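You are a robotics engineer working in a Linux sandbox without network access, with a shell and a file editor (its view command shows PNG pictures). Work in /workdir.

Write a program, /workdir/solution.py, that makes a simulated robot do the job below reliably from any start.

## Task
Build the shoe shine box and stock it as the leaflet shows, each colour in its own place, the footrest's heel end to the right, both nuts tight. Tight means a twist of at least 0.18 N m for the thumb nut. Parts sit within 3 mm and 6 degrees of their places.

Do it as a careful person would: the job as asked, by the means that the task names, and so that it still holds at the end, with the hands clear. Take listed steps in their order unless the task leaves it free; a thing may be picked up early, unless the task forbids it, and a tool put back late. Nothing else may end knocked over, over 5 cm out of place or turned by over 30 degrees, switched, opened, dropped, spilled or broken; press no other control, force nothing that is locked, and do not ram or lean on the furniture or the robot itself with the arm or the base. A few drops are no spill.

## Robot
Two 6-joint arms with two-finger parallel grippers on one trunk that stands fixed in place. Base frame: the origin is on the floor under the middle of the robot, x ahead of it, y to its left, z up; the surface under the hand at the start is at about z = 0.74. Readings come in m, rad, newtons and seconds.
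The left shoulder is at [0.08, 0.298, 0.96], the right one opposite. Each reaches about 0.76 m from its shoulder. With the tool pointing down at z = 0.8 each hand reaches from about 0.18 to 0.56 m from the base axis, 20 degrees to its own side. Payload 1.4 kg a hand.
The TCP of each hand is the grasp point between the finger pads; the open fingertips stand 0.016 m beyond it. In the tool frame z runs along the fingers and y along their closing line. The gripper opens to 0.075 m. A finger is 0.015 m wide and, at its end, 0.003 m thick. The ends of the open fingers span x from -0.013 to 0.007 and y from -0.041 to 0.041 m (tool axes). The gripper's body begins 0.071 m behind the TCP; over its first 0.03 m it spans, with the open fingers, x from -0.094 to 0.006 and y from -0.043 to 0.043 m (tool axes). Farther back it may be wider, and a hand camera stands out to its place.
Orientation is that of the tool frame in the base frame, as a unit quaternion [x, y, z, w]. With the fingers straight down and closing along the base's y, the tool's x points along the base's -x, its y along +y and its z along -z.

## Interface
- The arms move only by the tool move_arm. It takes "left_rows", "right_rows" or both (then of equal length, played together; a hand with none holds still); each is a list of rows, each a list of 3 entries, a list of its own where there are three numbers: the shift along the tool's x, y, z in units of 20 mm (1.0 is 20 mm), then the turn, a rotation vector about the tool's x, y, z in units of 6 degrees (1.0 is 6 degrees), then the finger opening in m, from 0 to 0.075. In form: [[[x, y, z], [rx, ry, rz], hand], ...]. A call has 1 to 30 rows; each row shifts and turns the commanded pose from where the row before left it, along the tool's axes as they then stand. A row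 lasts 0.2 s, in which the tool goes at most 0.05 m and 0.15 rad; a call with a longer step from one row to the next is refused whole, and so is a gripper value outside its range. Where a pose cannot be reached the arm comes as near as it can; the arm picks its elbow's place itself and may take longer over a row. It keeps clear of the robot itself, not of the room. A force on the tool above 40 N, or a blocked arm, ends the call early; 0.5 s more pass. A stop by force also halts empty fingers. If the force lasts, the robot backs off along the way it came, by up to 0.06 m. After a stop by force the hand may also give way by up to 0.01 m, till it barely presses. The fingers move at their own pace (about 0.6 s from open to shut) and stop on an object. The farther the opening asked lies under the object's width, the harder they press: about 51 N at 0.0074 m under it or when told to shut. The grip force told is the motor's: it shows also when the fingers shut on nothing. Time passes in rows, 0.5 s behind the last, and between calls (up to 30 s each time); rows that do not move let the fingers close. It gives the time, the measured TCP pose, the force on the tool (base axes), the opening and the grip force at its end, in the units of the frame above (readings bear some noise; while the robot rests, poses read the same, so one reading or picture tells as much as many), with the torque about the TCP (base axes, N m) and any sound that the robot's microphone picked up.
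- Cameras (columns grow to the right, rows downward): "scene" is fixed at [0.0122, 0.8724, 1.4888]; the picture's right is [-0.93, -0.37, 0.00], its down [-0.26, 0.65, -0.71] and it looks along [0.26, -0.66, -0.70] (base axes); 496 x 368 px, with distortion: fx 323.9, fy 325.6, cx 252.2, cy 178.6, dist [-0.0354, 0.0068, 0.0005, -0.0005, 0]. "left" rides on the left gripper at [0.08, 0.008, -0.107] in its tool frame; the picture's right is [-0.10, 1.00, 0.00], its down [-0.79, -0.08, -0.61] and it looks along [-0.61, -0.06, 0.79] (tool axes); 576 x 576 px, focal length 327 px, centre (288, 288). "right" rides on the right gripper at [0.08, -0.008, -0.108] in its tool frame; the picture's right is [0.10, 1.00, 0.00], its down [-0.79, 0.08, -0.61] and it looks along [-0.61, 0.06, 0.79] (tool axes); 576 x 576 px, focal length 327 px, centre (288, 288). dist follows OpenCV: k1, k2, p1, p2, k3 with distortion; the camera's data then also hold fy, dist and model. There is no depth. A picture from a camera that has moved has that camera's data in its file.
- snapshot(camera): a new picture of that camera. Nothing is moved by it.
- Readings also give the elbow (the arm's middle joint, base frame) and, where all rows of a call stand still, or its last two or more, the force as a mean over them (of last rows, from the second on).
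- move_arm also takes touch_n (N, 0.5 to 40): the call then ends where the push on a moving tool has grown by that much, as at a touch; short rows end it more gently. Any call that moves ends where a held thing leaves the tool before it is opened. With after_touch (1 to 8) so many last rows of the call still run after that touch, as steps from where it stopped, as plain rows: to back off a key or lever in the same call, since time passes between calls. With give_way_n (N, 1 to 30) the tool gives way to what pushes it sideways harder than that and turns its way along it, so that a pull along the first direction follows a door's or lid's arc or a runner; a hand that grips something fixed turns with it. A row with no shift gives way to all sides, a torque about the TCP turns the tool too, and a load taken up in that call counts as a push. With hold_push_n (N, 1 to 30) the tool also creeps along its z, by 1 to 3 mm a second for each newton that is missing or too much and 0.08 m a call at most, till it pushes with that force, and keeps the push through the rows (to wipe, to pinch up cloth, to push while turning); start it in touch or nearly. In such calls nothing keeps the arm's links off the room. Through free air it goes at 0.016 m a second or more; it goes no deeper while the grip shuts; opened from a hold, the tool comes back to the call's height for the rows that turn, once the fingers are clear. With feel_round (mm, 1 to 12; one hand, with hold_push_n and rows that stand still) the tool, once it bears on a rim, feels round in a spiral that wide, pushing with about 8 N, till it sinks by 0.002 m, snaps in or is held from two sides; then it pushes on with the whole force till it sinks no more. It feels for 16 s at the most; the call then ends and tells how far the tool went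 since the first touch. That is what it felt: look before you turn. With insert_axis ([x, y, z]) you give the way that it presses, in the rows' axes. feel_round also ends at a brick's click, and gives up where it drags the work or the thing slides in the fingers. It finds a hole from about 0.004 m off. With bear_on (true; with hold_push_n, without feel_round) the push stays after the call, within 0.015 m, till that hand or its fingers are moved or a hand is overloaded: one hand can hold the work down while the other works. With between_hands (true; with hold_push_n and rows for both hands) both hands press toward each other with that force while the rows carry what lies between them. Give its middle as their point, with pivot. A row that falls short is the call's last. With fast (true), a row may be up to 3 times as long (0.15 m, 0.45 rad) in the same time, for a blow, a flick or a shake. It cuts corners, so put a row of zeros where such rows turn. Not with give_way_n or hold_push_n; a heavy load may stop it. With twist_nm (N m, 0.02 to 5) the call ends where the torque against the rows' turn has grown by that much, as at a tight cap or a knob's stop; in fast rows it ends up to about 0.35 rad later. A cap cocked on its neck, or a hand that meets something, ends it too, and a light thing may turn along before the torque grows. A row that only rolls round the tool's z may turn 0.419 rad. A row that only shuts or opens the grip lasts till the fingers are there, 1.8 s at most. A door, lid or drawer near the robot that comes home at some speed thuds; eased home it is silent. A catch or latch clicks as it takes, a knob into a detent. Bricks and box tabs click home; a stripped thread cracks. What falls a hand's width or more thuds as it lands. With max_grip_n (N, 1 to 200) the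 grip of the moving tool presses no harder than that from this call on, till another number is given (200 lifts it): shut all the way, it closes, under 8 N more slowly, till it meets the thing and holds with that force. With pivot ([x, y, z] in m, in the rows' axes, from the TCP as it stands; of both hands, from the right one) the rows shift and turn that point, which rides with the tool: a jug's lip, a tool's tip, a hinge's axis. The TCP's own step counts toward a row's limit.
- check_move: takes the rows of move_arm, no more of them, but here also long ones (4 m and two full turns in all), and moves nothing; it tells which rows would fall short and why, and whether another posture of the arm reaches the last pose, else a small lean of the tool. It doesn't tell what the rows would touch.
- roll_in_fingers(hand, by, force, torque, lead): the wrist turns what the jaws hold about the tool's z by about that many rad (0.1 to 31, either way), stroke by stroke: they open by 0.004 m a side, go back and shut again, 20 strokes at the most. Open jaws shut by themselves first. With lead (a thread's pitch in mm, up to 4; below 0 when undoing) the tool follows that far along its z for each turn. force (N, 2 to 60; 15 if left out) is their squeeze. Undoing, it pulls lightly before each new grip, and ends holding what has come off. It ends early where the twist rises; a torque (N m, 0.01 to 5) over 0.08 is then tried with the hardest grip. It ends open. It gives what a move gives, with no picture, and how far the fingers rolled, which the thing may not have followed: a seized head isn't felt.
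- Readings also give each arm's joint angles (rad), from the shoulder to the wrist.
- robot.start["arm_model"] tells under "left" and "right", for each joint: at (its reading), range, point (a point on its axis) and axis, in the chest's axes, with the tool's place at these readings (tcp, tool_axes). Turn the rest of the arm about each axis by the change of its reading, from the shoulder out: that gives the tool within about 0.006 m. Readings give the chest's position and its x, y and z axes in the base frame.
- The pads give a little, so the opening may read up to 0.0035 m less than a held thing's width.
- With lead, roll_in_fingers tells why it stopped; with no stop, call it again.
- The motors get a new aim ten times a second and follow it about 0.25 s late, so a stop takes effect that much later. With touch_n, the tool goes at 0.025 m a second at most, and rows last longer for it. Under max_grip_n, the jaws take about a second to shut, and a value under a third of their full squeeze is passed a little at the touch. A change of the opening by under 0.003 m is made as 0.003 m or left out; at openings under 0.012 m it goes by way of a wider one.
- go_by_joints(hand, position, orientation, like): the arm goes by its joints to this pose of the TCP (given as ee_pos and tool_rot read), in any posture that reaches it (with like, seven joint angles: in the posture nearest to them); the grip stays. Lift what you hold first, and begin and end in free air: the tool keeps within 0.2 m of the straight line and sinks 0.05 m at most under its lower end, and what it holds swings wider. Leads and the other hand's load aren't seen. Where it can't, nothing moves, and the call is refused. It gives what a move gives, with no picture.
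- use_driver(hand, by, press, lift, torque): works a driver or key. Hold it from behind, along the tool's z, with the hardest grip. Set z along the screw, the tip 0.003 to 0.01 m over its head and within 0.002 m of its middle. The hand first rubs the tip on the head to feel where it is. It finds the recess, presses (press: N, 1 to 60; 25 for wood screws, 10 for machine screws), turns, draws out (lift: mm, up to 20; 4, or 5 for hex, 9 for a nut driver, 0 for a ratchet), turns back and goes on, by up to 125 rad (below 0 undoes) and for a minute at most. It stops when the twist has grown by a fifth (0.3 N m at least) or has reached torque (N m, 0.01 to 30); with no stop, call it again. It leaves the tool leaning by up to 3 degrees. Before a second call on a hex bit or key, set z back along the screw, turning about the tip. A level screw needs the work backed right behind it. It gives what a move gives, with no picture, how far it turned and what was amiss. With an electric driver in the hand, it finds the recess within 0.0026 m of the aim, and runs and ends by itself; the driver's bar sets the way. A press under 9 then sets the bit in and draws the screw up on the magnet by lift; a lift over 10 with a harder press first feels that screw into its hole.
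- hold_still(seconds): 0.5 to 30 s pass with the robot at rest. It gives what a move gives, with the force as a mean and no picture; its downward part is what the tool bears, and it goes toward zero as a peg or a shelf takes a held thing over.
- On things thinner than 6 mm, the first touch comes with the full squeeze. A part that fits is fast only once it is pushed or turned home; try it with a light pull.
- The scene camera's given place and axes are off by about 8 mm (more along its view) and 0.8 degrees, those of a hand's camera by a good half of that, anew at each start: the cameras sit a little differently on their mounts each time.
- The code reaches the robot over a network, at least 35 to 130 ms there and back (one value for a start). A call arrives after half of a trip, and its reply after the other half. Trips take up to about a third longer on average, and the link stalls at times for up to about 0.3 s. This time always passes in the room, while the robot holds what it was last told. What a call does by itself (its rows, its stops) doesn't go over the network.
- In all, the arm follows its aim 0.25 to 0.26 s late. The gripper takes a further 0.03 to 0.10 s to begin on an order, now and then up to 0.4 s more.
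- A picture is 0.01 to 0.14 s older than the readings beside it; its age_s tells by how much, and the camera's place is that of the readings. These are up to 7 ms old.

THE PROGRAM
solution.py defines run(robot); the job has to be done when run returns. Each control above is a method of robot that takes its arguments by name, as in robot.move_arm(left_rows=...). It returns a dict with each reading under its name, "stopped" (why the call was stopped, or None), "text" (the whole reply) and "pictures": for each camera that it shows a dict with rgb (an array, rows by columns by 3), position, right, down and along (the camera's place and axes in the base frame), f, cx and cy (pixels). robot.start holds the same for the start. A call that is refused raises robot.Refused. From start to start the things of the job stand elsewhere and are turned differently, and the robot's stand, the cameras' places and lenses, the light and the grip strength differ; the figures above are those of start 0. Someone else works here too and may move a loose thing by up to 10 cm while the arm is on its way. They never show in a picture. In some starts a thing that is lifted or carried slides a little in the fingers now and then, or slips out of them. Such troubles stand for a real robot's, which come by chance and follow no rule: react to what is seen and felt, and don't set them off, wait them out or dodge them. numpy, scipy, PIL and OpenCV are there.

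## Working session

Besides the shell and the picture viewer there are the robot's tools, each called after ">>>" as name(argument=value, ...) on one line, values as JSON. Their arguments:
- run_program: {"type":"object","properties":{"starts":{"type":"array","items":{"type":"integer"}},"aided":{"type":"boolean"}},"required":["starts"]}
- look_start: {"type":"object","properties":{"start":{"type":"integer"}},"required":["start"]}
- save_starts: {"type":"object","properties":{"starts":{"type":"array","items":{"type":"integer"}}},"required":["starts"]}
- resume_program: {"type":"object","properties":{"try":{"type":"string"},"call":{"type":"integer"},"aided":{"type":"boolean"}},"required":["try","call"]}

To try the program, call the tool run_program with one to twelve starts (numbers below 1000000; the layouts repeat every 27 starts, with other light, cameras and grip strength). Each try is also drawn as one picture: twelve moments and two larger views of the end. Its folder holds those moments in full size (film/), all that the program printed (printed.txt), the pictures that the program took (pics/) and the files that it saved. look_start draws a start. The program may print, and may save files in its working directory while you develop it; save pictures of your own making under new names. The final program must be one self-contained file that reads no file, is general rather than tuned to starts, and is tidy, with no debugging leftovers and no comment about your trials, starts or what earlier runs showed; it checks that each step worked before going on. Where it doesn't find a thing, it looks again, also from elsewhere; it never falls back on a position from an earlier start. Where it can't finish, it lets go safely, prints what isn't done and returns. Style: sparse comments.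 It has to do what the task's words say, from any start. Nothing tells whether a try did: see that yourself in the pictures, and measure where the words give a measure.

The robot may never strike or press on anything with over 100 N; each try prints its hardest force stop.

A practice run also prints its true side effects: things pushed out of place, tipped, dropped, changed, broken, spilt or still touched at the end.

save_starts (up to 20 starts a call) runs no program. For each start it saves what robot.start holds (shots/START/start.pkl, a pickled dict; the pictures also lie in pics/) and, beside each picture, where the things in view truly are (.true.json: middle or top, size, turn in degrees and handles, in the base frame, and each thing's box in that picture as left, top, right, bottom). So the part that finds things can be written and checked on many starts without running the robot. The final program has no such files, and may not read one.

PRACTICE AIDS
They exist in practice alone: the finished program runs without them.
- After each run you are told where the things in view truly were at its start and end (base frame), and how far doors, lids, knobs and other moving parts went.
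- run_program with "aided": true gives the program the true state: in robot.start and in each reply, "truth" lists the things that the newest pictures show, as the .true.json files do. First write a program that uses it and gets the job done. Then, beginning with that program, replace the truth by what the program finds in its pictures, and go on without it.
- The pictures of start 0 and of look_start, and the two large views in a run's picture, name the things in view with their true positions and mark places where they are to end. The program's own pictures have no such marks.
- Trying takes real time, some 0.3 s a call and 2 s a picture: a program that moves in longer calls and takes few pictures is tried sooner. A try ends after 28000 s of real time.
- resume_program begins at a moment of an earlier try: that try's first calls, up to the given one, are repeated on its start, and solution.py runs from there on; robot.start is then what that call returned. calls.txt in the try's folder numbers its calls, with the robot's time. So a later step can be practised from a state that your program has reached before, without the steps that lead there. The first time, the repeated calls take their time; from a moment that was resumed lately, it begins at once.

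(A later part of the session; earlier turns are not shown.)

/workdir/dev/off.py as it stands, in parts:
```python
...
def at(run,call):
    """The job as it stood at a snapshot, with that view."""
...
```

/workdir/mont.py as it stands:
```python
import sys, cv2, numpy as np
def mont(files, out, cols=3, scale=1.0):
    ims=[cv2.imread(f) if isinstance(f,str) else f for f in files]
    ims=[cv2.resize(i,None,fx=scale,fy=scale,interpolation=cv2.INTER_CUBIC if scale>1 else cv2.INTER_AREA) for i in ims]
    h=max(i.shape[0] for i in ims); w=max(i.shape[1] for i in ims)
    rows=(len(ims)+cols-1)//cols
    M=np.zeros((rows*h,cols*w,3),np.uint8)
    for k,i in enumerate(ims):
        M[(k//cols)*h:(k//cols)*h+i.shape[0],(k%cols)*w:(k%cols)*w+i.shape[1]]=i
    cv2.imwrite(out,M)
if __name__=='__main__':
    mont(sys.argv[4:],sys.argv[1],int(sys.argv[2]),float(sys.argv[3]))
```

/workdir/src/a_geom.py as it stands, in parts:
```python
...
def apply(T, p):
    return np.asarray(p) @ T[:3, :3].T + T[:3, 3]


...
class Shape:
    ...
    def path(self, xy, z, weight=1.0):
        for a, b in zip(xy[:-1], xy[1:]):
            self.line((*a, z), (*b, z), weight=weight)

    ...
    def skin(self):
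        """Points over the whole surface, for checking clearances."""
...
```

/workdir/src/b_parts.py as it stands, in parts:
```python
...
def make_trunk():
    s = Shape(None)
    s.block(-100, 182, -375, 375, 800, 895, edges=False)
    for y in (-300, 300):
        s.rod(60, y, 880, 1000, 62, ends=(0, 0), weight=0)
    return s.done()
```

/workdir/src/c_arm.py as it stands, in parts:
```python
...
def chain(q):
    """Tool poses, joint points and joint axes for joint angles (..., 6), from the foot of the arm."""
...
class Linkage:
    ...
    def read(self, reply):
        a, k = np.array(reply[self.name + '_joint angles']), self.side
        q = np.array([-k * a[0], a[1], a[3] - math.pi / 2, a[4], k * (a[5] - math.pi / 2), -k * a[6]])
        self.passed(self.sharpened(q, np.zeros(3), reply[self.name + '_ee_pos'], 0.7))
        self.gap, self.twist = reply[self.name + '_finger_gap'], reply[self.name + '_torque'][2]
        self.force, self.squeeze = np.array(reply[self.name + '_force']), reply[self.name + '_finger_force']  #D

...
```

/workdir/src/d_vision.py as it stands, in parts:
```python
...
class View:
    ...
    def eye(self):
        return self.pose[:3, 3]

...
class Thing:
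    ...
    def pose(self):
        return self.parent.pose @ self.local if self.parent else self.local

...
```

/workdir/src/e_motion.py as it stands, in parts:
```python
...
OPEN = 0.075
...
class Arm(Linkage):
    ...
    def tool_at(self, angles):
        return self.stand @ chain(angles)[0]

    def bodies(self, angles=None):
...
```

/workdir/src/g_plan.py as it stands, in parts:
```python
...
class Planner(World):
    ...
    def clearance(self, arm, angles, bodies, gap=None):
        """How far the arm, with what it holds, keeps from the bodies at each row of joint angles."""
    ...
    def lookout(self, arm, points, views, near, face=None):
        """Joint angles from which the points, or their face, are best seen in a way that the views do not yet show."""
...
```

```bash
cd /workdir; cat src/f_world.py
```

```text
# ---------------------------------------------------------------- what stands where

def spread(across, up, tilt, yaw):
    """A pose covariance from spreads in mm and degrees."""
    return np.diag([across * MM, across * MM, up * MM, tilt * DEG, tilt * DEG, yaw * DEG]) ** 2


MAP = 400, 250
DIVIDERS, LOOSE = ('long divider', 'short divider'), ('brush', 'carton', 'flask')
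STOCK = LOOSE + ('jar', 'dauber')
ROUND, TILTS = 24, (-28, -14, -7, 0, 7, 14, 21, 28, 35, 42, 49, 56, 62, 67)
COLOURS = {('brush', 'black'): 'black', ('brush', 'brown'): 'chestnut', ('brush', 'natural'): 'beech',
           ('carton', 'blue'): 'blue', ('carton', 'green'): 'green',
           ('jar', 'black'): 'black', ('jar', 'brown'): 'mocha', ('jar', 'oxblood'): 'oxblood', ('jar', 'neutral'): 'cream',
           ('dauber', 'black'): 'black', ('dauber', 'natural'): 'beech'}


def along(yaw, width, places, heights, y=0):
    """Grasps (x, y, z, yaw, width, cost) along a line of a part, the best first; in mm and degrees."""
    return [(x, y, z, yaw, width, 0.1 * (i + j) + 0.002 * width) for i, x in enumerate(places) for j, z in enumerate(heights)]


def both_ways(holds):
    return holds + [(-x, -y, z, yaw + 180, width, cost) for x, y, z, yaw, width, cost in holds]


# For each kind: its shape, its turns of symmetry, the squeeze that it bears and its grasps.
KINDS = {'box': (make_box, 1, 200, both_ways(along(0, 66, (0, 50, -50, 100, -100), (29,), -62.5)
                                             + along(0, 9, (0, 75, -75, 100, -100), (29,), 92.5)
                                             + along(90, 9, (58,), (29,), 135.5) + along(90, 9, (58,), (29,), -135.5))),
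         'footrest': (make_footrest, 1, 200, both_ways(along(0, 50, (0, -30, 30, -60, 60), (3, 7)))),
         'flask': (make_flask, 2, 30, along(0, 48, (0, -12, -27), (42, 48, 54))),
         'brush': (make_brush, 2, 200, along(0, 48, (0, -12, -25), (40.5, 42.5))),
         'carton': (make_carton, 2, 10, along(0, 48, (0, -12, -27), (42, 48, 54))),
         'jar': (make_jar, ROUND, 200, along(0, 40, (0,), (32, 37, 41))),
         'upright': (make_upright, 2, 200, along(90, 16, (0,), (80, 92, 102)) + along(0, 50, (0,), (80, 92, 102))),
         'nut': (make_nut, ROUND, 200, along(0, 25, (0,), (9.5, 11))),
         'long divider': (lambda: make_divider(134.5, (-44.5, 44.5), True), 2, 200, along(0, 5, (0, -20, -70), (15, 21))),
         'short divider': (lambda: make_divider(61.5, (0,), False), 2, 200, along(0, 5, (15, -28, -34), (16, 23))),
         'dauber': (make_dauber, ROUND, 200, along(0, 24, (0,), (62, 65)))}

# Where a part that has fallen over can be pinched from any side: x, z, the axis across, the width, and the fingertips' depth.
PINCHES = {'footrest': [(x, 6, 1, 50, 5) for x in (-100, -40, 40, 100)] + [(x, 6, 2, 12, 9) for x in (-142, 40, 142)],
           'flask': [(x, z, 1, 48, 7) for x in (-22, 22) for z in (15, 45)] + [(x, 31.7, 2, 63.5, -6) for x in (-27, 27)],
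           'brush': [(x, 37, 1, 48, 7) for x in (-22, 0, 22)] + [(x, 24, 2, 48, -6) for x in (-22, 22)],
           'carton': [(x, z, 1, 48, 7) for x in (-22, 22) for z in (15, 45)] + [(x, 32, 2, 64, -6) for x in (-22, 22)],
           'jar': [(0, z, 1, 40, 7) for z in (9, 23, 37)],
           'upright': [(0, z, k, width, 6) for z in (42, 70, 98) for k, width in ((0, 16), (1, 50))],
           'nut': [(0, 6, 1, 25, 5)],
           'long divider': [(x, 15.2, k, width, depth) for x in (-90, -20, 20, 90) for k, width, depth in ((1, 5, 7), (2, 30.5, 1.2))],
           'short divider': [(x, 15.2, k, width, depth) for x in (-45, -22, 22, 45) for k, width, depth in ((1, 5, 7), (2, 30.5, 1.2))],
           'dauber': [(0, 62, 1, 24, 7)] + [(0, z, 1, 12, 4) for z in (15, 35)]}
Grips = namedtuple('Grips', 'grasps widths costs')
TIP = 15.4 * MM


class Part(Thing):
    def __init__(self, kind, colour=None):
        make, self.folds, self.squeeze, holds = KINDS[kind]
        super().__init__(f'{colour} {kind}' if colour else kind, make(), COLOURS.get((kind, colour)))
        self.kind, self.seat, self.last, self.tight = kind, None, None, False
        self.twins = np.array([flat(0, 0, 0, 2 * math.pi * k / self.folds) for k in range(self.folds)])
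        rows = [(flat(0, 0, z * MM, yaw * DEG) @ tool_down(x * MM, y * MM, 0, 0, tilt) @ frame(-PAD * EZ), width * MM,
                 cost + 0.5 * (tilt / 40) ** 2 + 0.003 * abs(tilt))
                for x, y, z, yaw, width, cost in holds for tilt in TILTS]
        self.usual = Grips(*map(np.array, zip(*rows)))
        for x, z, k, width, depth in PINCHES.get(kind, ()):
            for side, angle in itertools.product((1, -1)[:1 + (self.folds != ROUND)], range(0, 360, 15)):
                across = np.eye(3)[k] * side
                ahead = turn(across * angle * DEG) @ np.eye(3)[k - 1]
                rows.append((frame((x * MM, 0, z * MM), np.c_[cross(across, ahead), across, ahead]) @ frame((depth * MM - TIP) * EZ), width * MM, 0.8))
        self.spare = Grips(*map(np.array, zip(*rows)))

    @property
    def upright(self):
        return self.pose[2, 2] > 0.97

    @property
    def holder(self):
        return self.parent if isinstance(self.parent, Arm) else None

    def doubt(self, across, up, tilt, yaw):
        return spread(across, up, tilt, 0 if self.folds == ROUND and self.local is not None and self.upright else yaw)


def cell_of(points):
    return tuple(np.clip(np.rint((points[..., k] + at) / 0.004), 0, n - 1).astype(np.int32) for k, at, n in zip((1, 0), (0.8, 0), MAP))


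def make_kit():
    return ([Part('footrest'), Part('flask')] + [Part(*key) for key in COLOURS if key[0] != 'dauber']
            + [Part(kind) for kind in ('upright', 'nut') * 2 + ('long divider',) + ('short divider',) * 2]
            + [Part('dauber', colour) for colour in ('natural', 'black')])


class World:
    """The robot, the things around it and what the pictures tell of them."""

    CELL = 0.005

    def __init__(self, robot):
        self.robot = robot
        self.left, self.right = self.arms = [Arm(name, self) for name in ('left', 'right')]
        self.box, self.leaflet = Part('box'), Thing('leaflet', make_leaflet())
        self.trays = [Thing('parts tray', make_tray(123, PARTS_HOLDERS)), Thing('stock tray', make_tray(138.3, STOCK_HOLDERS))]
        self.parts = make_kit()
        self.things = [self.box, self.leaflet] + self.trays + self.parts
        self.belief = Belief(self.arms, self.things + [arm.hand for arm in self.arms])

    def call(self, control, **arguments):
        reply = getattr(self.robot, control)(**arguments)
        for arm in self.arms:
            arm.read(reply)
        return reply

    def other(self, arm):
        return self.right if arm is self.left else self.left

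    def known(self, *but):
        return [t for t in self.things if t.local is not None and t not in but]

    @property
    def cargo(self):
        return [p for p in self.parts if p.parent is self.box]

    def put(self, thing, pose, covariance, parent=None):
        thing.parent, thing.local = parent, inv(parent.pose) @ pose if parent else pose
        R = np.kron(np.eye(2), parent.pose[:3, :3] if parent else np.eye(3))
        self.belief.reset(thing.span, R.T @ covariance @ R)

    def loosen(self, thing, covariance):
        R = np.kron(np.eye(2), thing.parent.pose[:3, :3] if thing.parent else np.eye(3))
        self.belief.widen(thing.span, R.T @ covariance @ R)

    def picture(self, arm, strained=False):
        picture = self.robot.snapshot(camera=arm.name)['pictures'][arm.name]
        arm.q = arm.sharpened(arm.q, arm.mount[:3, 3], picture['position'], 0.4)
        self.belief.shake(arm, 2.5 if strained else 1)
        return View(arm, picture, [(shape, pose, -6 * MM) for shape, pose in self.other(arm).bodies()])

    def screens(self, thing):
        bodies = [(t.shape, t.pose, 0.25 * MM) for t in self.known(thing)]
        return lambda view: bodies + view.robot(thing is not view.arm.hand)

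    def match(self, view, thing, slack=0):
        view.refresh()
        A, S = self.belief.relative(view, thing)
        return A, Match([view], thing.shape, thing.pose, S + slack, self.screens(thing))

    def track(self, view, thing, least=0.55, slack=None):
        """Fit a thing in a picture and learn from it; None where too little of it is in view."""
        A, match = self.match(view, thing)
        if match.count < min(25, 0.15 * thing.shape.edges[:, 13].sum()):
            return None
        if slack is not None and (match.quality < least + 0.2 or match.surprise > 16):
            wider = self.match(view, thing, slack)[1]
            if wider.quality > max(least + 0.05, match.quality + 0.03 - 0.003 * match.surprise):
                self.loosen(thing, slack)
                match = wider
        log('track', view.arm.name, thing.name, f'q {match.quality:.2f} n {match.count:.0f} s {match.surprise:.0f}', match.nudge * 1e3)
        if match.quality < least or match.surprise > 45:
            return False
        keep = np.eye(6)
        if thing in self.parts:
            # The size of a small thing in the picture tells little of its distance.
            ray = np.r_[apply(thing.pose, thing.shape.middle) - view.eye, 0, 0, 0]
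            ray *= norm(ray) / view.f / thing.shape.reach * (2 if thing.holder else 1)
            keep -= np.outer(match.H @ ray, ray) / (1 + ray @ match.H @ ray)
        self.belief.absorb(A, keep @ match.H, keep @ match.g)
        view.refresh()
        return True

    def touch(self, thing, base, point):
        """Learn that the thing's underside rests on this point of the base."""
        point, size, H = apply(base.pose, point), len(self.belief.P), np.diag([0, 0, 1 / 0.0003, 0, 0, 0]) ** 2
        self.belief.absorb(thing.sway(point, size) - base.sway(point, size), H, H[2] * apply(inv(thing.pose), point)[2])

    def refit(self, view, thing, starts, S):
        """Move the thing to where it fits best near one of the starts, if that is clearly better than where it is."""
        stay = self.match(view, thing)[1]
        if stay.quality > 0.85:
            return False
        best = max((Match([view], thing.shape, T, S, self.screens(thing)) for T in starts), key=lambda m: m.quality * m.count / (m.count + 8))
        gain = 0.12 if thing.kind in DIVIDERS else 0.07 + 0.6 / math.sqrt(best.count + 1) + 0.25 * norm(offset(best.pose, thing.pose)[3:5])
        moved = best.quality > max(0.5, stay.quality + gain) and best.count > 0.4 * stay.count
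        if moved:
            log('REFIT', thing.name, f'q {stay.quality:.2f} -> {best.quality:.2f}', offset(best.pose, thing.pose) * 1e3)
            self.put(thing, best.pose, S * 0.2, thing.parent)
        return moved

    def ground(self, xy):
        on_tray = [np.all(np.abs(apply(inv(t.pose), (*xy, TABLE))[:2]) < t.shape.hi[:2]) for t in self.trays if t.local is not None]
        return TRAY if any(on_tray) else TABLE

    def relief(self, *but):
        """The height of what stands on the table, cell by cell."""
        top = np.full(MAP, TABLE, np.float32)
        for hull in sorted((apply(t.pose, h) for t in self.known(*but) if not isinstance(t.parent, Arm) for h in t.shape.hulls),
                           key=lambda h: h[:, 2].max()):
            cv2.fillConvexPoly(top, cv2.convexHull(np.stack(cell_of(hull)[::-1], 1)), float(hull[:, 2].max()))
        return top

    def floor_plan(self, *but):
        """A function that tells how far points of the table top are from its front edge and from all that stands on it."""
        free = (self.relief(*but) < TRAY + 0.003).astype(np.uint8)
        front = apply(self.aisle, [(x, y, 0) for x in (-0.19, -2) for y in (-2, 2)])
        cv2.fillConvexPoly(free, cv2.convexHull(np.rint((front[:, :2] + (0, 0.8)) / 0.004).astype(np.int32)), 0)
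        gaps = cv2.distanceTransform(free, cv2.DIST_L2, 5) * 0.004
        return lambda points: gaps[cell_of(points)]

    def layers(self, thing, views, corner, size):
        """A function that gives, for each level, how much the views agree on the thing's colours in each cell."""
        evidence = [v.evidence(thing, self.known(thing, *self.trays)) for v in views]

        @cache
        def layer(level):
            total = sum(v.on_plane(e, shifted(corner, level * 0.004 * EZ), self.CELL, size) for v, e in zip(views, evidence))
            return np.pad(np.exp((total[..., 0] - 0.06 * len(views)) / (total[..., 1] + 0.05 * len(views))) - 0.2, 50)
        return layer

    def tumbles(self, part, views, around, reach, most):
        """Like guesses, for a part that may lie any way up on whatever stands around a point."""
        rng, top, n = np.random.default_rng(len(views)), self.relief(part), int((2.5 * reach + part.shape.reach) / self.CELL)
        corner = flat(*(around[:2] - n * self.CELL), TABLE)
        layer = self.layers(part, views, corner, (2 * n, 2 * n))
        volume = np.array([layer(k) for k in range(55)])
        skin, inside, halo = (p - part.shape.middle for p in (part.shape.skin[:70], part.shape.probes[0], part.shape.halo))

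        def mean(points):
            i, j, k = np.moveaxis(np.rint((points - corner[:3, 3]) / (self.CELL, self.CELL, 0.004)).astype(int) + (50, 50, 0), -1, 0)
            return (volume[np.clip(k, 0, 54), np.clip(j, 0, 2 * n + 99), np.clip(i, 0, 2 * n + 99)] * (k >= 0)).mean(1)

        count = 20000
        faces = np.array([about(0, a * math.pi / 2) for a in (0, 0, 1, 2, 3)] + [about(1, a * math.pi / 2) for a in (1, 3)])
        rest, lean = faces[rng.integers(7, size=count)], rng.normal(size=(count, 3)) * rng.choice([0, 0, 0.15, 0.45], (count, 1))
        lean[:, 2] = rng.uniform(-math.pi, math.pi, count)
        xy = around[:2] + rng.normal(size=(count, 2)) * reach * rng.choice([0.4, 1], (count, 1))
        for step in (0.012, 0.008, 0.005, 0.003, 0):
            T = np.tile(np.eye(4), (len(xy), 1, 1))
            T[:, :2, 3], T[:, :3, :3] = xy, about(2, lean[:, 2]) @ about(1, lean[:, 1]) @ about(0, lean[:, 0]) @ rest
            points = carried(T, skin)
            T[:, 2, 3] = (top[cell_of(points)] - points[..., 2]).max(1)
            points = carried(T, inside)
            scores = mean(points) - 0.6 * mean(carried(T, halo)) - 0.04 * np.linalg.norm(xy - around[:2], axis=1) / reach
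            scores -= 0.03 * np.minimum(np.abs(lean[:, :2]).sum(1) / 0.1, 1)
            marks = np.c_[points.mean(1), points.std(1), 0.015 * T[:, 2, 2]]
            order, kept = np.argsort(-scores)[:3000], []
            while len(order) and len(kept) < (150 if step else most):
                kept.append(order[0])
                order = order[np.linalg.norm(marks[order] - marks[order[0]], axis=1) > 0.009]
            if step:
                k = np.repeat(kept, 40)
                noise = rng.normal(size=(len(k), 5)) * step * (np.arange(len(k)) % 40 > 0)[:, None]
                noise[:, 2:4] *= rng.random((len(k), 1)) < 0.5
                xy, lean, rest = xy[k] + noise[:, :2], lean[k] + noise[:, 2:] / part.shape.reach, rest[k]
        return [(float(scores[k]), T[k] @ frame(-part.shape.middle)) for k in kept]

    def guesses(self, thing, views, rests, yaws, window, most):
        """Poses at which the pictures have the thing's colours, the likeliest first."""
        origin, x0, x1, y0, y1 = window
        corner = flat(*apply(origin, (x0, y0, 0))[:2], 0, yaw_of(origin))
        size = int((x1 - x0) / self.CELL), int((y1 - y0) / self.CELL)
        layer = self.layers(thing, views, corner, size)

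        def mean(points):
            cells = np.rint(points / (self.CELL, self.CELL, 0.004)).astype(int) + (50, 50, 0)
            return sum(layer(k)[j:j + size[1], i:i + size[0]] for i, j, k in cells) / len(cells)

        inside, beside = thing.shape.probes
        poses = [flat(0, 0, 0, yaw) @ rest for rest in rests for yaw in yaws]
        scores = np.array([mean(apply(T, inside)) - 0.8 * mean(apply(T, beside)) for T in poses])
        middles = np.array([apply(T, thing.shape.middle) for T in poses])
        corners = np.array([apply(T, inside) for T in poses]) - middles[:, None]
        found = []
        while len(found) < most and scores.max() > 0.06:
            k, j, i = np.unravel_index(scores.argmax(), scores.shape)
            found.append((float(scores[k, j, i]), corner @ shifted(poses[k], (i * self.CELL, j * self.CELL, 0))))
            apart = [np.linalg.norm(corners - corners[k] * (s, s, 1), axis=2).max(1) for s in (1, -1)[:1 + (thing.folds > 1)]]
            for n in np.flatnonzero(np.min(apart, 0) < 0.5 * thing.shape.reach):
                u, v = np.rint((middles[k, :2] - middles[n, :2]) / self.CELL).astype(int) + (i, j)
                cv2.circle(scores[n], (int(u), int(v)), int(2 + thing.shape.reach / 0.025), 0, -1)
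        return found

    def tint(self, thing, pose, views, paint=None):
        """From 0 to 1, how well the thing's surface would have its colours at this pose."""
        screens = self.screens(thing)
        found = [v.likeness(paint or thing.paint_of(p))[pixels] for v in views
                 for p, pixels in v.patches(thing.shape, pose, screens(v)) if not paint or p == 'own']
        found = np.concatenate(found + [np.zeros(3)])
        return float(found.mean())

    def best_views(self, thing, pose, views, most):
        screens, points = self.screens(thing), apply(pose, thing.shape.probes[0])
        worth = [v.sees(points, screens(v)).mean() ** 2 / norm(v.eye - pose[:3, 3]) for v in views]
        return [views[k] for k in np.argsort(worth)[::-1][:most] if worth[k] > 0.2]

    def collides(self, thing, pose):
        points = apply(pose, thing.shape.skin)
        return any((t.shape.distance(apply(inv(t.pose), points)) < -2.5 * MM).mean() > 0.08 for t in self.known(thing))

    def find(self, part, views, window, around=None, reach=0.0):
        """Search the pictures for a part that stands in the window or lies around a point; tells whether it was found."""
        part.parent = part.local = None
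        size, turns = norm(part.shape.hi[:2]), part.folds != ROUND
        steps = 2 * int(math.pi * size / part.folds / 0.008) + 2 if turns else 1
        rest = flat(0, 0, TRAY + (0.008 if part.kind == 'footrest' else 0.001))
        standing = self.guesses(part, views, [rest], np.arange(steps) * 2 * math.pi / part.folds / steps, window, 9)
        searches = [(standing, spread(4, 2.5, 1.2, turns * min(14, 0.4 / size)))]
        if reach:
            searches.append((self.tumbles(part, views, around, reach, 16), spread(4, 3, *[min(9, 0.3 / part.shape.reach)] * 2)))
        best = 0.3, None
        for leads, S in searches:
            bar = -1
            for score, pose in leads:
                if score < bar:
                    break
                near, M = self.best_views(part, pose, views, 4), moved_to(pose[:3, 3], apply(pose, part.shape.middle))
                match = Match(near, part.shape, pose, M @ S @ M.T, self.screens(part))
                if match.count < 15 or self.collides(part, match.pose):
                    continue
                tint = self.tint(part, match.pose, near)
                merit = match.quality * tint ** 0.75 * (0.8 + 0.4 * score) * match.count / (match.count + 10)
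                log('find', part.name, f'{score:.2f} q {match.quality:.2f} n {match.count:.0f} tint {tint:.2f} m {merit:.2f}', match.pose[:3, 3] * 1e3, match.pose[:3, 2], yaw_of(match.pose) / DEG)
                if merit > best[0] + 0.02 * (leads is not standing):
                    best, bar = (merit, match.pose), score * (merit + 0.15) * (leads is standing)
        if best[1] is not None:
            self.put(part, best[1], spread(1.5, 1, 1, 2 * (turns or best[1][2, 2] < 0.97)))
        return best[1] is not None

    def revisit(self, views, things):
        """Learn from earlier pictures, those that are surest of their place first."""
        now, left = [(arm.q, arm.slack) for arm in self.arms], list(views)

        def recall(view):
            view.arm.q, view.arm.slack = view.q, view.slack
            self.belief.shake(view.arm)
            view.refresh()
            seen = view.sees(apply(self.box.pose, self.box.shape.skin), view.robot()).mean()
            return seen / math.sqrt(np.trace(self.belief.relative(view, self.box)[1][:3, :3]))

        while left:
            view = max(left, key=recall)
            left.remove(view)
            recall(view)
            view.fitted = any([self.track(view, thing, 0.5) for thing in things(view)])
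        for arm, (q, slack) in zip(self.arms, now):
            arm.q, arm.slack = q, slack
            self.belief.shake(arm)

    def find_box(self, views):
        best = 70, self.box.local
        leads = [(score, pose, view) for view in views for score, pose in
                 self.guesses(self.box, [view], [flat(0, 0, TABLE)], np.arange(30) * 6 * DEG, (np.eye(4), 0.2, 0.8, -0.4, 0.4), 1)]
        for _, pose, view in sorted(leads, key=lambda lead: -lead[0]):
            for yaw in (0, math.pi):
                self.box.local = pose @ flat(0, 0, 0, yaw)
                match = Match([view], self.box.shape, self.box.pose, spread(12, 14, 3, 5), self.screens(self.box))
                merit = match.count * (match.quality - 0.6)
                log('box', view.arm.name, f'q {match.quality:.2f} n {match.count:.0f}', match.pose[:3, 3] * 1e3, yaw_of(match.pose) / DEG)
                if merit > best[0]:
                    best = merit, flat(*match.pose[:2, 3], TABLE, yaw_of(match.pose))
            if best[0] > 170:
                break
        self.box.local = best[1]
        if best[0] > 70:
            self.put(self.box, best[1], spread(25, 0, 0, 5))
        return best[0] > 70

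    def find_fixtures(self, views):
        """Find the trays and the leaflet, and calibrate the arms on them and on the box."""
        self.revisit(views, lambda v: [v.arm.hand, self.box])
        y = self.box.pose[1, 3]
        for tray, side in zip(self.trays, (1, -1)):
            window = (np.eye(4), 0.15, 0.75, *sorted((y + side * 0.15, y + side * 0.55)))
            trials = []
            for _, pose in self.guesses(tray, views, [flat(0, 0, TABLE)], np.arange(-30, 31, 3) * DEG, window, 3):
                trials.append(Match(self.best_views(tray, pose, views, 3), tray.shape, pose, spread(9, 1, 0.2, 2), self.screens(tray)))
                log('tray', f'q {trials[-1].quality:.2f} n {trials[-1].count:.0f}', trials[-1].pose[:3, 3] * 1e3, yaw_of(trials[-1].pose) / DEG)
            best = max(trials, key=lambda m: m.quality, default=None)
            if best is None or best.quality < 0.3:
                return False
            self.put(tray, flat(*best.pose[:2, 3], TABLE, yaw_of(best.pose)), spread(5, 0.3, 0, 1))
        for arm in self.arms:
            self.belief.reset(arm.span, np.diag(0.4 * arm.SPREAD) ** 2)
        self.put(self.box, self.box.pose, spread(6, 0, 0, 1))
        self.revisit(views, lambda v: [v.arm.hand, self.box] + self.trays)
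        behind = self.aisle @ flat(0.225, 0, 0)
        match = Match(self.best_views(self.box, self.box.pose, views, 6), self.leaflet.shape, behind, spread(25, 1, 0.5, 4),
                      self.screens(self.leaflet))
        log('leaflet', f'q {match.quality:.2f} n {match.count:.0f}', (inv(self.aisle) @ match.pose)[:3, 3] * 1e3, match.nudge[3:] / DEG)
        self.put(self.leaflet, match.pose if match.quality > 0.4 else behind, spread(3, 1, 0.5, 1))
        return True

    @property
    def aisle(self):
        """The middle of the free strip between the trays, with x along it."""
        ends = [apply(t.pose, (0, -side * t.shape.hi[1], 0)) for t, side in zip(self.trays, (1, -1))]
        return flat(*np.mean(ends, 0)[:2], TABLE, np.mean([yaw_of(t.pose) for t in self.trays]))

    def tell_colours(self, kind, views):
        """Give each found part of a kind the colour that suits the whole set best."""
        parts = [p for p in self.parts if p.kind == kind and p.local is not None and p.parent is None]
        labels = [(p.name, p.colour) for p in parts]
        fit = np.log([[0.02 + self.tint(p, p.pose, views, colour) for _, colour in labels] for p in parts])
        log('colours', kind, np.exp(fit).round(2).tolist())
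        for part, k in zip(parts, max(itertools.permutations(range(len(parts))), key=lambda o: fit[np.arange(len(o)), o].sum())):
            part.name, part.colour = labels[k]
```

```bash
cd /workdir; grep -n "said" runs/021_start4/printed.txt | head -4 | cut -c1-700; cat dev/off.py; cat dev/head.py; grep -n "def make_hand" -A48 src/b_parts.py
```

```text
import sys,pickle,glob,time,os
sys.path.insert(0,'/workdir')
for _f in sorted(glob.glob('/workdir/src/[a-y]_*.py')): exec(compile(open(_f).read(),_f,'exec'))
np.set_printoptions(precision=2,suppress=True,linewidth=200)
from mont import mont
def load(f): return pickle.load(open(f,'rb'))
def paint(view,bodies,scale=1,box=None,others=(),gamma=1):
    im=view.rgb[:,:,::-1]
    if gamma!=1: im=(255*(im/255.)**gamma).astype(np.uint8)
    im=cv2.resize(im,None,fx=scale,fy=scale,interpolation=cv2.INTER_CUBIC)
    for sh,T in bodies:
        o=Outline(view,sh,T,list(others)+[(s,P,.25*MM) for s,P in bodies if P is not T])
        if o.count:
            for p in o.uv: cv2.circle(im,tuple(((p+.5)*scale*16-8).astype(int).tolist()),8 if scale<2 else 12,(0,255,0),-1,cv2.LINE_AA,4)
    if box: x0,y0,x1,y1=box;im=im[::-1,::-1][int(y0*scale):int(y1*scale),int(x0*scale):int(x1*scale)][::-1,::-1]
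    return np.ascontiguousarray(im[::-1,::-1])
VERBOSE=True
def log(*a):
    if VERBOSE: print(*[(f'{x:.1f}' if isinstance(x,float) else (np.round(x,1) if isinstance(x,np.ndarray) else x)) for x in a])
class Fake:
    def __init__(s,start): s.start=start;s.next=None
    def snapshot(s,camera): return s.next
class _U(pickle.Unpickler):
    def persistent_load(s,k): return None if k=='robot' else globals()[k]
def _fat(s,d): s.__dict__.update(d);s.light=cv2.GaussianBlur(LINEAR[s.rgb],(0,0),.7)
View.__setstate__=_fat
def restore(path): return _U(open(path,'rb')).load()[1]
def last(n,name): return sorted(glob.glob(f'/workdir/runs/*_start{n}/{name}'))[-1]
import json
def pic(run,call):
    d=sorted(glob.glob('/workdir/runs/'+run+'*'))[-1];fs=sorted((f for f in glob.glob(d+'/pics/*.png') if 'scene' not in f),key=lambda f:int(f.split('/')[-1].split('_')[0]))
    calls=[int(l.split()[0]) for l in open(d+'/calls.txt') if 'snapshot' in l]
    f=fs[len(fs)-len(calls)+calls.index(call)]
    j=json.load(open(f[:-4]+'.json')); j['rgb']=cv2.imread(f)[:,:,::-1].copy(); j['name']=f.split('_')[-1][:-4]
    return j
def view_at(job,run,call):
    """Rebuilds the View of a snapshot call, setting the arm's joints from the camera's pose."""
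    j=pic(run,call); arm=job.left if j['name']=='left' else job.right
    arm.q=solve_chain(inv(arm.foot)@camera_of(j)@inv(arm.mount))[0]
    job.robot=Fake(None); job.robot.next={'pictures':{arm.name:j}}
    return job.picture(arm)
def snaps(run):
    d=sorted(glob.glob('/workdir/runs/'+run+'*'))[-1]
    return [int(l.split()[0]) for l in open(d+'/calls.txt') if 'snapshot' in l]
import traceback
def excuse():
    e=sys.exc_info()[1]
    return str(e) if isinstance(e,Trouble) else traceback.format_exc()
def at(run,call):
    """The job as it stood at a snapshot, with that view."""
    d=sorted(glob.glob('/workdir/runs/'+run+'*'))[-1]; job=restore(d+'/box.pk'); f=open(d+'/states.pk','rb')
    while True:
        c,name,arms,things,P=pickle.load(f)
        if c>=call: break
    job.belief.P=P; all_=job.arms+job.things
    for a,r in zip(job.arms,arms): a.q,a.slack,a.errors,a.gap,a.opening=r; a.held=None; a.aim=a.q
    for t,(n,col,loc,par,seat) in zip(job.things,things):
        t.name,t.colour,t.local,t.parent,t.seat=n,col,loc,None if par is None else all_[par],seat
        if par is not None and par<2: all_[par].held=t
        if isinstance(t,Part): g=Part(t.kind); t.usual,t.spare,t.shape=g.usual,g.spare,g.shape
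    arm=job.left if name=='left' else job.right
    return job,View(arm,pic(run,c),[(s,T,-6*MM) for s,T in job.other(arm).bodies()])


import pickle, time, os, sys
np.set_printoptions(precision=1, suppress=True, linewidth=200)
LOG = open('log.txt', 'w'); T0 = time.time(); CALLS = [0, 0.0]
def log(*a):
    print(f'[{CALLS[0]}]', *[(f'{x:.1f}' if isinstance(x, float) else (np.round(x, 1) if isinstance(x, np.ndarray) else x)) for x in a], file=LOG, flush=True)
class Spy:
    def __init__(s, robot): s.r = robot; s.start = robot.start; s.Refused = robot.Refused; s.truth = robot.start.get('truth'); s.last = None
    def __getattr__(s, name):
        f = getattr(s.r, name)
        def g(**k):
            CALLS[0] += 1
            out = f(**k)
            if out.get('truth'): s.truth = out['truth']
            if name != 'snapshot':
                s.last = out
                extra = [l for l in out['text'].split('\n') if l and not re.match(r'(clock|left_|right_|chest|truth|\w+ joints allow)', l)]
                if extra: log('  said', name, ' | '.join(extra)[:330])
            return out
        return g
class Pk(pickle.Pickler):
    def persistent_id(s, o):
        if isinstance(o, Spy): return 'robot'
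        if isinstance(o, type) and globals().get(o.__name__) is o and o.__module__ == Spy.__module__: return o.__name__
def save(name, obj):
    with open(name + '.pk', 'wb') as f: Pk(f).dump((CALLS[0], obj))
    log('saved', name, f'{time.time() - T0:.0f}s cpu {time.process_time():.0f}s')
def restore(path, robot):
    u = pickle.Unpickler(open(path, 'rb'))
    class U(pickle.Unpickler):
        def persistent_load(s, k): return robot if k == 'robot' else globals()[k]
    CALLS[0], obj = U(open(path, 'rb')).load()
    return obj
def _lean(s):
    return {k: v for k, v in s.__dict__.items() if k not in ('light', 'edge_distance', 'cells', 'open_air')}
def _fat(s, d):
    s.__dict__.update(d); s.light = cv2.GaussianBlur(LINEAR[s.rgb], (0, 0), 0.7)
View.__getstate__, View.__setstate__ = _lean, _fat
import re, traceback
def excuse():
    e = sys.exc_info()[1]
    return str(e) if isinstance(e, Trouble) else traceback.format_exc()
STATES = open('states.pk', 'wb')
_picture = World.picture
def _pictured(s, arm, *a, **k):
    v = _picture(s, arm, *a, **k)
    all_ = s.arms + s.things
    pickle.dump((CALLS[0], arm.name, [(x.q, x.slack, x.errors.copy(), x.gap, x.opening) for x in s.arms],
                 [(t.name, t.colour, t.local, None if t.parent is None else all_.index(t.parent), getattr(t, 'seat', None)) for t in s.things], s.belief.P), STATES); STATES.flush()
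    return v
World.picture = _pictured
184:def make_hand(gap_mm):
185-    s = Shape(None)
186-    for side in (1, -1):
187-        rings = finger_rings(gap_mm * MM, side)
188-        for i, j in ((0, 2), (2, 4), (4, 5), (5, 7)):
189-            s.solid(np.vstack(rings[i:j + 1]))
190-        for a, b in zip(rings[:4], rings[1:5]):
191-            s.line(a[1], b[1])
192-            s.line(a[3], b[3])
193-        s.line(rings[0][0], rings[0][1], weight=2)
194-    s.block(-94, 6, -43, 43, -95, -64, edges=False)
195-    s.rod(-44, 0, -215, -95, 32, ends=(0, 0), weight=0)
196-    return s.done()
197-
198-
199-@cache
200-def hand_balls(gap_mm):
201-    """Balls (x, y, z, radius) that cover a hand with its camera; the fingers' come first."""
202-    balls, sections = [], np.array(FINGER[::-1])
203-    for z in (13.8, 10, 5.5, 0, -6, -13, -21, -31, -43, -57):
204-        back, inner, outer = (np.interp(z, sections[:, 0], sections[:, k]) for k in (1, 2, 3))
205-        r = (outer - inner) / 2
206-        for x in np.linspace(back + r, FINGER_FRONT - r, 1 + math.ceil((FINGER_FRONT - back - 2 * r) / (2 + 1.5 * r))):
207-            balls += [(x, side * (gap_mm / 2 + inner + r), z, r) for side in (1, -1)]
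208-    balls += [(x, y, -80, 16) for x in (-81, -62, -44, -26, -7) for y in (-29, -10, 10, 29)]
209-    balls += [(-44, 0, z, r) for z, r in ((-115, 34), (-145, 36), (-175, 44))]
210-    balls += [(x, 0, -115, 12) for x in (0, 20, 40, 60)] + [(86, y, -116, 19) for y in (-7, 7)]
211-    return np.array(balls) * MM
212-
213-
214-@cache
215-def make_stalk():
216-    s = Shape(None)
217-    s.block(-20, 80, -12, 12, -122, -108, edges=False)
218-    s.block(73, 99, -21, 21, -130, -102, edges=False)
219-    return s.done()
220-
221-
222-@cache
223-def make_link(length_mm, radius_mm):
224-    s = Shape(None)
225-    s.rod(0, 0, -radius_mm, length_mm + radius_mm, radius_mm, ends=(0, 0), weight=0)
226-    return s.done()
227-
228-
229-@cache
230-def make_trunk():
231-    s = Shape(None)
232-    s.block(-100, 182, -375, 375, 800, 895, edges=False)
```

```bash
cd /workdir; ls runs/021_start4 runs/021_start4/film | head -60; cat src/c_arm.py
```

```text
runs/021_start4:
box.pk
calls.txt
fail224.pk
film
film.png
log.txt
pics
printed.txt
solution.py
states.pk

runs/021_start4/film:
00_0s.png
01_23s.png
02_48s.png
03_78s.png
04_114s.png
05_137s.png
06_166s.png
07_198s.png
08_239s.png
09_295s.png
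10_351s.png
11_401s.png


# ---------------------------------------------------------------- arm geometry

UPPER, FORE, WRIST, NOSE, CRANK = 0.264, (0.245, 0.06), 0.074, 0.1663, 0.044
LIMIT = np.array([[-1.7, -1.536, -1.22, -1.536, -1.536, -2.059], [1.7, 2.059, 1.483, 1.536, 1.536, 2.059]])
FLANGE = np.array([[0, 0, 1], [0, 1, 0], [-1, 0, 0.0]])
DOWN = np.diag([-1.0, 1.0, -1.0])


def about(axis, angles):
    i, j = (axis + 1) % 3, (axis + 2) % 3
    R = np.zeros(np.shape(angles) + (3, 3))
    R[..., axis, axis] = 1
    R[..., i, i] = R[..., j, j] = np.cos(angles)
    R[..., j, i] = np.sin(angles)
    R[..., i, j] = -R[..., j, i]
    return R


def chain(q):
    """Tool poses, joint points and joint axes for joint angles (..., 6), from the foot of the arm."""
    R1 = about(2, q[..., 0])
    R2, R3, R4 = (R1 @ about(1, q[..., 1:k].sum(-1)) for k in (2, 3, 4))
    R5 = R4 @ about(2, q[..., 4])
    R6 = R5 @ about(0, q[..., 5])
    shoulder = 0.02 * R1[..., 0]
    elbow = shoulder + UPPER * R2[..., 2]
    wrist = elbow + FORE[0] * R3[..., 0] + FORE[1] * R3[..., 2]
    knuckle = wrist + WRIST * R4[..., 0]
    T = np.zeros(q.shape[:-1] + (4, 4))
    T[..., :3, :3], T[..., :3, 3], T[..., 3, 3] = R6 @ FLANGE, knuckle + NOSE * R6[..., 0] - CRANK * R6[..., 2], 1
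    points = np.stack([0 * shoulder, shoulder, elbow, wrist, knuckle, knuckle], -2)
    axes = np.stack([R1[..., 2], R1[..., 1], R1[..., 1], R1[..., 1], R4[..., 2], R5[..., 0]], -2)
    return T, points, axes


def solve_chain(T, limits=LIMIT):
    """Joint angles for tool poses (..., 4, 4), and the room left to the nearest limit (below zero: none)."""
    R, a = T[..., :3, :3], T[..., :3, 2]
    k = T[..., :3, 3] - NOSE * a - CRANK * R[..., 0]
    q1 = np.arctan2(k[..., 1], k[..., 0])
    c, s = np.cos(q1), np.sin(q1)
    q5 = np.arcsin(np.clip(c * a[..., 1] - s * a[..., 0], -1, 1))
    dip = wrap(np.arctan2(-a[..., 2], c * a[..., 0] + s * a[..., 1]) - 1) + 1
    x, z = np.hypot(k[..., 0], k[..., 1]) - 0.02 - WRIST * np.cos(dip), k[..., 2] + WRIST * np.sin(dip)
    fore = math.hypot(*FORE)
    bend = (x * x + z * z - UPPER ** 2 - fore ** 2) / (2 * UPPER * fore)
    angle = np.arccos(np.clip(bend, -1, 1))
    q2 = np.arctan2(x, z) - np.arctan2(fore * np.sin(angle), UPPER + fore * np.cos(angle))
    q3 = angle - math.atan2(*FORE)
    rest = np.swapaxes(about(2, q1) @ about(1, dip) @ about(2, q5), -1, -2) @ R
    q = np.stack([q1, q2, q3, dip - q2 - q3, q5, np.arctan2(rest[..., 2, 1], rest[..., 1, 1])], -1)
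    room = np.minimum(q - limits[0], limits[1] - q).min(-1)
    return q, np.minimum(room, np.where(bend < 1, angle - 0.2, 0.8 - bend))


def gravity(T, points, axes):
    """Rough torques that the arm's own weight puts on its joints."""
    hand = T[..., :3, 3] - 0.1 * T[..., :3, 2] - CRANK * T[..., :3, 0]
    mid = (points[..., 1:3, :] + points[..., 2:4, :]) / 2
    torque = np.zeros(points.shape[:-1])
    for at, mass, last in ((mid[..., 0, :], 1.3, 2), (mid[..., 1, :], 1.0, 3), (points[..., 4, :], 0.7, 4), (hand, 0.8, 6)):
        lever = at[..., None, :] - points[..., :last, :]
        torque[..., :last] += 9.81 * mass * cross(axes[..., :last, :], lever)[..., 2] * -1
    return torque


def moved_to(point, origin):
    """Turns a nudge about origin into the same nudge about point."""
    M = np.eye(6)
    M[:3, 3:] = -skew(point - origin)
    return M


class Linkage:
    """One arm's readings, and the errors that lie between them and where the hand truly is."""

    OFFSET, JITTER, SLACK, SAG, FOOT, MOUNT = (slice(a, b) for a, b in zip((0, 6, 12, 18, 24, 30), range(6, 37, 6)))
    USUAL = MM * np.array([0] * 12 + [-2.8, -0.8, -0.2, -0.5, -1.2, -1.3] + [0, 0.6, 0, 6, 14, 0]
                          + [0, 0, 0, 2, -14, 0] + [0] * 6)
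    SPREAD = MM * np.array([30] * 6 + [0.8, 0.7, 0.7, 0.9, 1.1, 1.3] + [1.5, 1, 1, 1, 1, 1] + [0, 1, 1.5, 5, 8, 0]
                           + [7, 7, 7, 7, 7, 0] + [5, 5, 5, 11, 11, 11])

    def __init__(self, name, start):
        self.name, self.side = name, 1 if name == 'left' else -1
        self.foot = frame(np.round(start['chest position'], 3) + (0.06, 0.3 * self.side, 0))
        self.errors, self.slack, self.q = self.USUAL.copy(), np.zeros(6), None
        self.read(start)
        self.mount = inv(self.foot @ chain(self.q)[0]) @ camera_of(start['pictures'][name])

    def read(self, reply):
        a, k = np.array(reply[self.name + '_joint angles']), self.side
        q = np.array([-k * a[0], a[1], a[3] - math.pi / 2, a[4], k * (a[5] - math.pi / 2), -k * a[6]])
        self.passed(self.sharpened(q, np.zeros(3), reply[self.name + '_ee_pos'], 0.7))
        self.gap, self.twist = reply[self.name + '_finger_gap'], reply[self.name + '_torque'][2]
        self.force, self.squeeze = np.array(reply[self.name + '_force']), reply[self.name + '_finger_force']  #D

    def passed(self, q):
        if self.q is not None:
            self.slack = np.clip(self.slack + (q - self.q) / np.maximum(-self.errors[self.SLACK], 1.5 * MM), -1, 1)
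        self.q = q

    def sharpened(self, q, point, position, trust):
        """Joint angles made finer by the position read for a point of the hand."""
        T, points, axes = chain(q)
        at = apply(T, point)
        J = cross(axes, at - points).T
        return q + J.T @ np.linalg.solve(J @ J.T + (0.15 / trust) ** 2 * np.eye(3), position - self.foot[:3, 3] - at)

    def bent(self, q, slack):
        e = self.errors
        return e[self.OFFSET] + e[self.JITTER] + e[self.SLACK] * slack + e[self.SAG] * gravity(*chain(q))

    @property
    def stand(self):
        return nudged(self.foot, self.errors[self.FOOT])

    @property
    def lens(self):
        return nudged(self.mount, self.errors[self.MOUNT])

    @property
    def angles(self):
        return self.q + self.bent(self.q, self.slack)

    @property
    def pose(self):
        return self.stand @ chain(self.angles)[0]

    def nudge(self, d):
        self.errors += d

    def rates(self, point):
        """How a thing riding on the hand at this point moves with the joints."""
        stand, (_, points, axes) = self.stand, chain(self.angles)
        axes = axes @ stand[:3, :3].T
        return np.vstack([cross(axes, point - apply(stand, points)).T, axes.T])

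    def sway(self, point, size, camera=False):
        """How it moves with the unknowns."""
        stand, T, J, torque = self.stand, self.pose, self.rates(point), gravity(*chain(self.angles))
        mount = moved_to(point, apply(T, self.lens[:3, 3])) @ np.kron(np.eye(2), T[:3, :3])
        A = np.zeros((6, size))
        A[:, self.span] = np.hstack([J, J, J * self.slack, J * torque, moved_to(point, stand[:3, 3]), mount * camera])
        return A


def camera_of(picture):
    U, _, Vt = np.linalg.svd(np.c_[picture['right'], picture['down'], picture['along']])
    return frame(picture['position'], U @ Vt)
```

```bash
cd /workdir; grep -n "said" runs/021_start4/log.txt | head -4 | cut -c1-700; grep -h "said" runs/0{18,19,20,21}*/log.txt | grep -v "^$" | sed -E 's/^\[[0-9]+\] +said //; s/[0-9.]+/N/g' | cut -c1-170 | sort | uniq -c | sort -rn | head -30; sed -n 55,62p runs/021_start4/calls.txt | cut -c1-300
```

```text
188:[59]   said move_arm right hand out of reach, approached as far as the arm can: row 14 (row 14: the arm would meet the other arm; short by 0.018 m and 0.035 rad) | the right forearm leant on something, up to 5 N
197:[68]   said move_arm right hand out of reach, approached as far as the arm can: row 1 (row 1: the arm would meet the other arm; short by 0.006 m and 0.017 rad)
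218:[91]   said move_arm right hand out of reach, approached as far as the arm can: row 13 (row 13: the arm would meet the other arm; short by 0.004 m and 0.0 rad) | the right forearm leant on something, up to 6 N
219:[92]   said go_by_joints the right forearm leant on something, up to 4 N
     43 move_arm left hand out of reach, approached as far as the arm can: row N (row N: joint N at its end (N is at the shoulder); short by N m and N rad)
      8 move_arm the left tool went since the first touch: [N, -N, N]
      8 move_arm right hand out of reach, approached as far as the arm can: row N (row N: the arm would meet the other arm; short by N m and N rad) | the right forearm leant on s
      7 move_arm stopped in row N (right hand): the torque grew by the amount asked; the commanded pose is now the measured one
      6 move_arm the left tool went since the first touch: [-N, N, -N] | stopped in row N (left hand): it sank and bears again, or is held from two sides; the commanded pose is n
      5 move_arm stopped in row N (left hand): the torque grew by the amount asked; the commanded pose is now the measured one
      4 move_arm the left tool went since the first touch: [N, -N, -N] | stopped in row N (left hand): it sank and bears again, or is held from two sides; the commanded pose is n
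      4 move_arm the left tool went since the first touch: [-N, -N, -N] | stopped in row N (left hand): it sank and bears again, or is held from two sides; the commanded pose is 
      4 move_arm right hand out of reach, approached as far as the arm can: row N (row N: the arm would meet the other arm; short by N m and N rad)
      4 go_by_joints the right forearm leant on something, up to N N
      3 move_arm the left tool went since the first touch: [N, N, N]
      2 move_arm the right tool went since the first touch: [N, -N, -N] | stopped in row N (right hand): it sank and bears again, or is held from two sides; the commanded pose is
      2 move_arm the left tool went since the first touch: [N, N, -N]
      2 move_arm the left tool went since the first touch: [-N, N, N]
      1 move_arm the right tool went since the first touch: [N, N, -N] | stopped in row N (right hand): it sank and bears again, or is held from two sides; the commanded pose is 
      1 move_arm the right tool went since the first touch: [N, N, -N]
      1 move_arm the right tool went since the first touch: [N, -N, N]
      1 move_arm the left tool went since the first touch: [N, -N, -N]
      1 move_arm the left tool went since the first touch: [-N, N, -N]
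      1 move_arm the left tool went since the first touch: [-N, -N, -N]
      1 move_arm stopped in row N (right hand): the held thing left the tool; the commanded pose is now the measured one
      1 move_arm stopped in row N (left hand): the held thing left the tool; the commanded pose is now the measured one
      1 move_arm heard: thud
55 130.1 s move_arm
56 130.2 s snapshot
57 132.1 s move_arm
58 132.2 s snapshot
59 135.8 s move_arm
60 136.6 s go_by_joints
61 137.4 s go_by_joints
62 139.7 s move_arm
```

View /workdir/runs/021_start4/film.png

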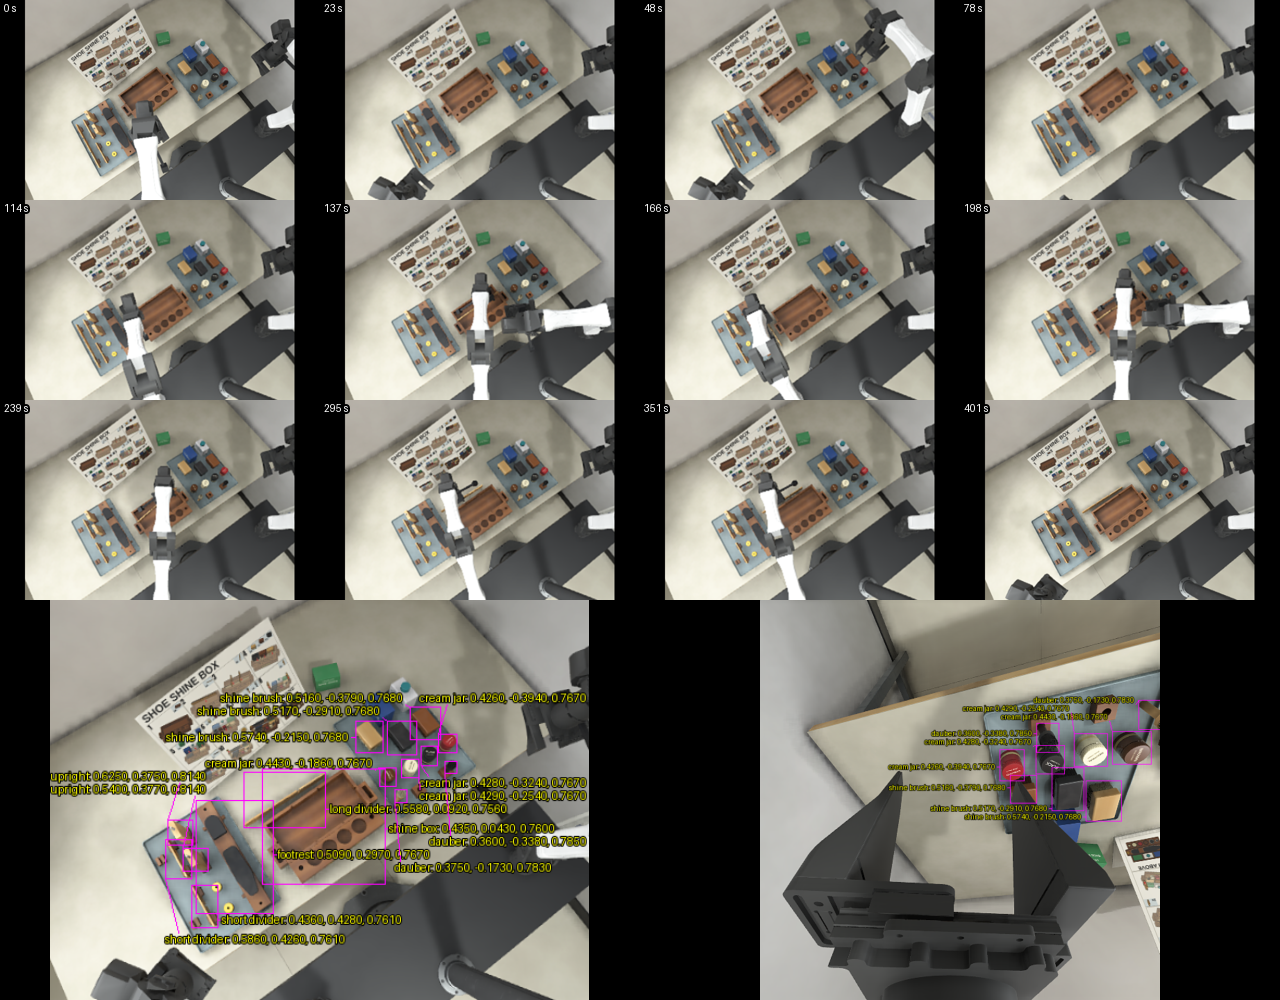

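```bash
cd /workdir; export OMP_NUM_THREADS=1 OPENBLAS_NUM_THREADS=1; cat > tmp/t.py <<'E'
import sys; sys.path.insert(0,'dev')
exec(open('dev/off.py').read())
job,view=at('021_start4',58)
part=job.left.held
arm=job.right
a=job.lookout(arm, apply(part.pose, part.shape.skin[:30]), [], 0.16, job.left.pose[:3,1])
print(a, arm.tool_at(a), job.left.angles, job.left.pose)
for k,b in enumerate(job.left.bodies()): print(k, job.clearance(arm,a[None],[b],OPEN))
print(job.clearance(arm,a[None],[(make_trunk(),np.eye(4))],OPEN))
print(apply(arm.stand,chain(a)[1])); print(apply(job.left.stand,chain(job.left.angles)[1]))
print(arm.errors[:6],job.left.errors[:6])
print('read', (arm.foot@chain(a-arm.errors[:6])[0])[:3,3], (job.left.foot@chain(job.left.q)[0])[:3,3])
E
python3 tmp/t.py; python3 -c "
import cv2,numpy as np
ims=[cv2.imread('runs/021_start4/film/'+f) for f in ('05_137s.png','07_198s.png')]
print(ims[0].shape)
cv2.imwrite('tmp/a.png',np.hstack([cv2.resize(i[100:,180:],None,fx=2,fy=2) for i in ims]))"; sed -n 229,236p src/b_parts.py
```

```text
[ 1.14  0.24  0.08  1.18 -0.63  1.47] [[-0.75  0.34  0.57  0.26]
 [ 0.28  0.94 -0.2  -0.01]
 [-0.6   0.01 -0.8   0.96]
 [ 0.    0.    0.    1.  ]] [-0.58  0.94 -0.45  1.   -0.11  0.94] [[-0.04  1.    0.01  0.47]
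 [ 0.99  0.04 -0.13  0.05]
 [-0.13  0.01 -0.99  0.81]
 [ 0.    0.    0.    1.  ]]
0 [0.03]
1 [0.03]
2 [0.03]
3 [0.03]
4 [0.03]
[0.03]
[[ 0.05 -0.3   0.96]
 [ 0.06 -0.28  0.96]
 [ 0.08 -0.22  1.21]
 [ 0.19  0.    1.19]
 [ 0.19  0.01  1.12]
 [ 0.19  0.01  1.12]]
[[0.07 0.3  0.96]
 [0.08 0.28 0.96]
 [0.26 0.17 1.12]
 [0.46 0.03 1.05]
 [0.47 0.03 0.98]
 [0.47 0.03 0.98]]
[ 0.01  0.   -0.01 -0.04 -0.   -0.01] [ 0.   -0.    0.    0.03  0.04  0.06]
read [ 0.26 -0.03  0.96] [0.46 0.04 0.81]
(400, 640, 3)
@cache
def make_trunk():
    s = Shape(None)
    s.block(-100, 182, -375, 375, 800, 895, edges=False)
    for y in (-300, 300):
        s.rod(60, y, 880, 1000, 62, ends=(0, 0), weight=0)
    return s.done()
```

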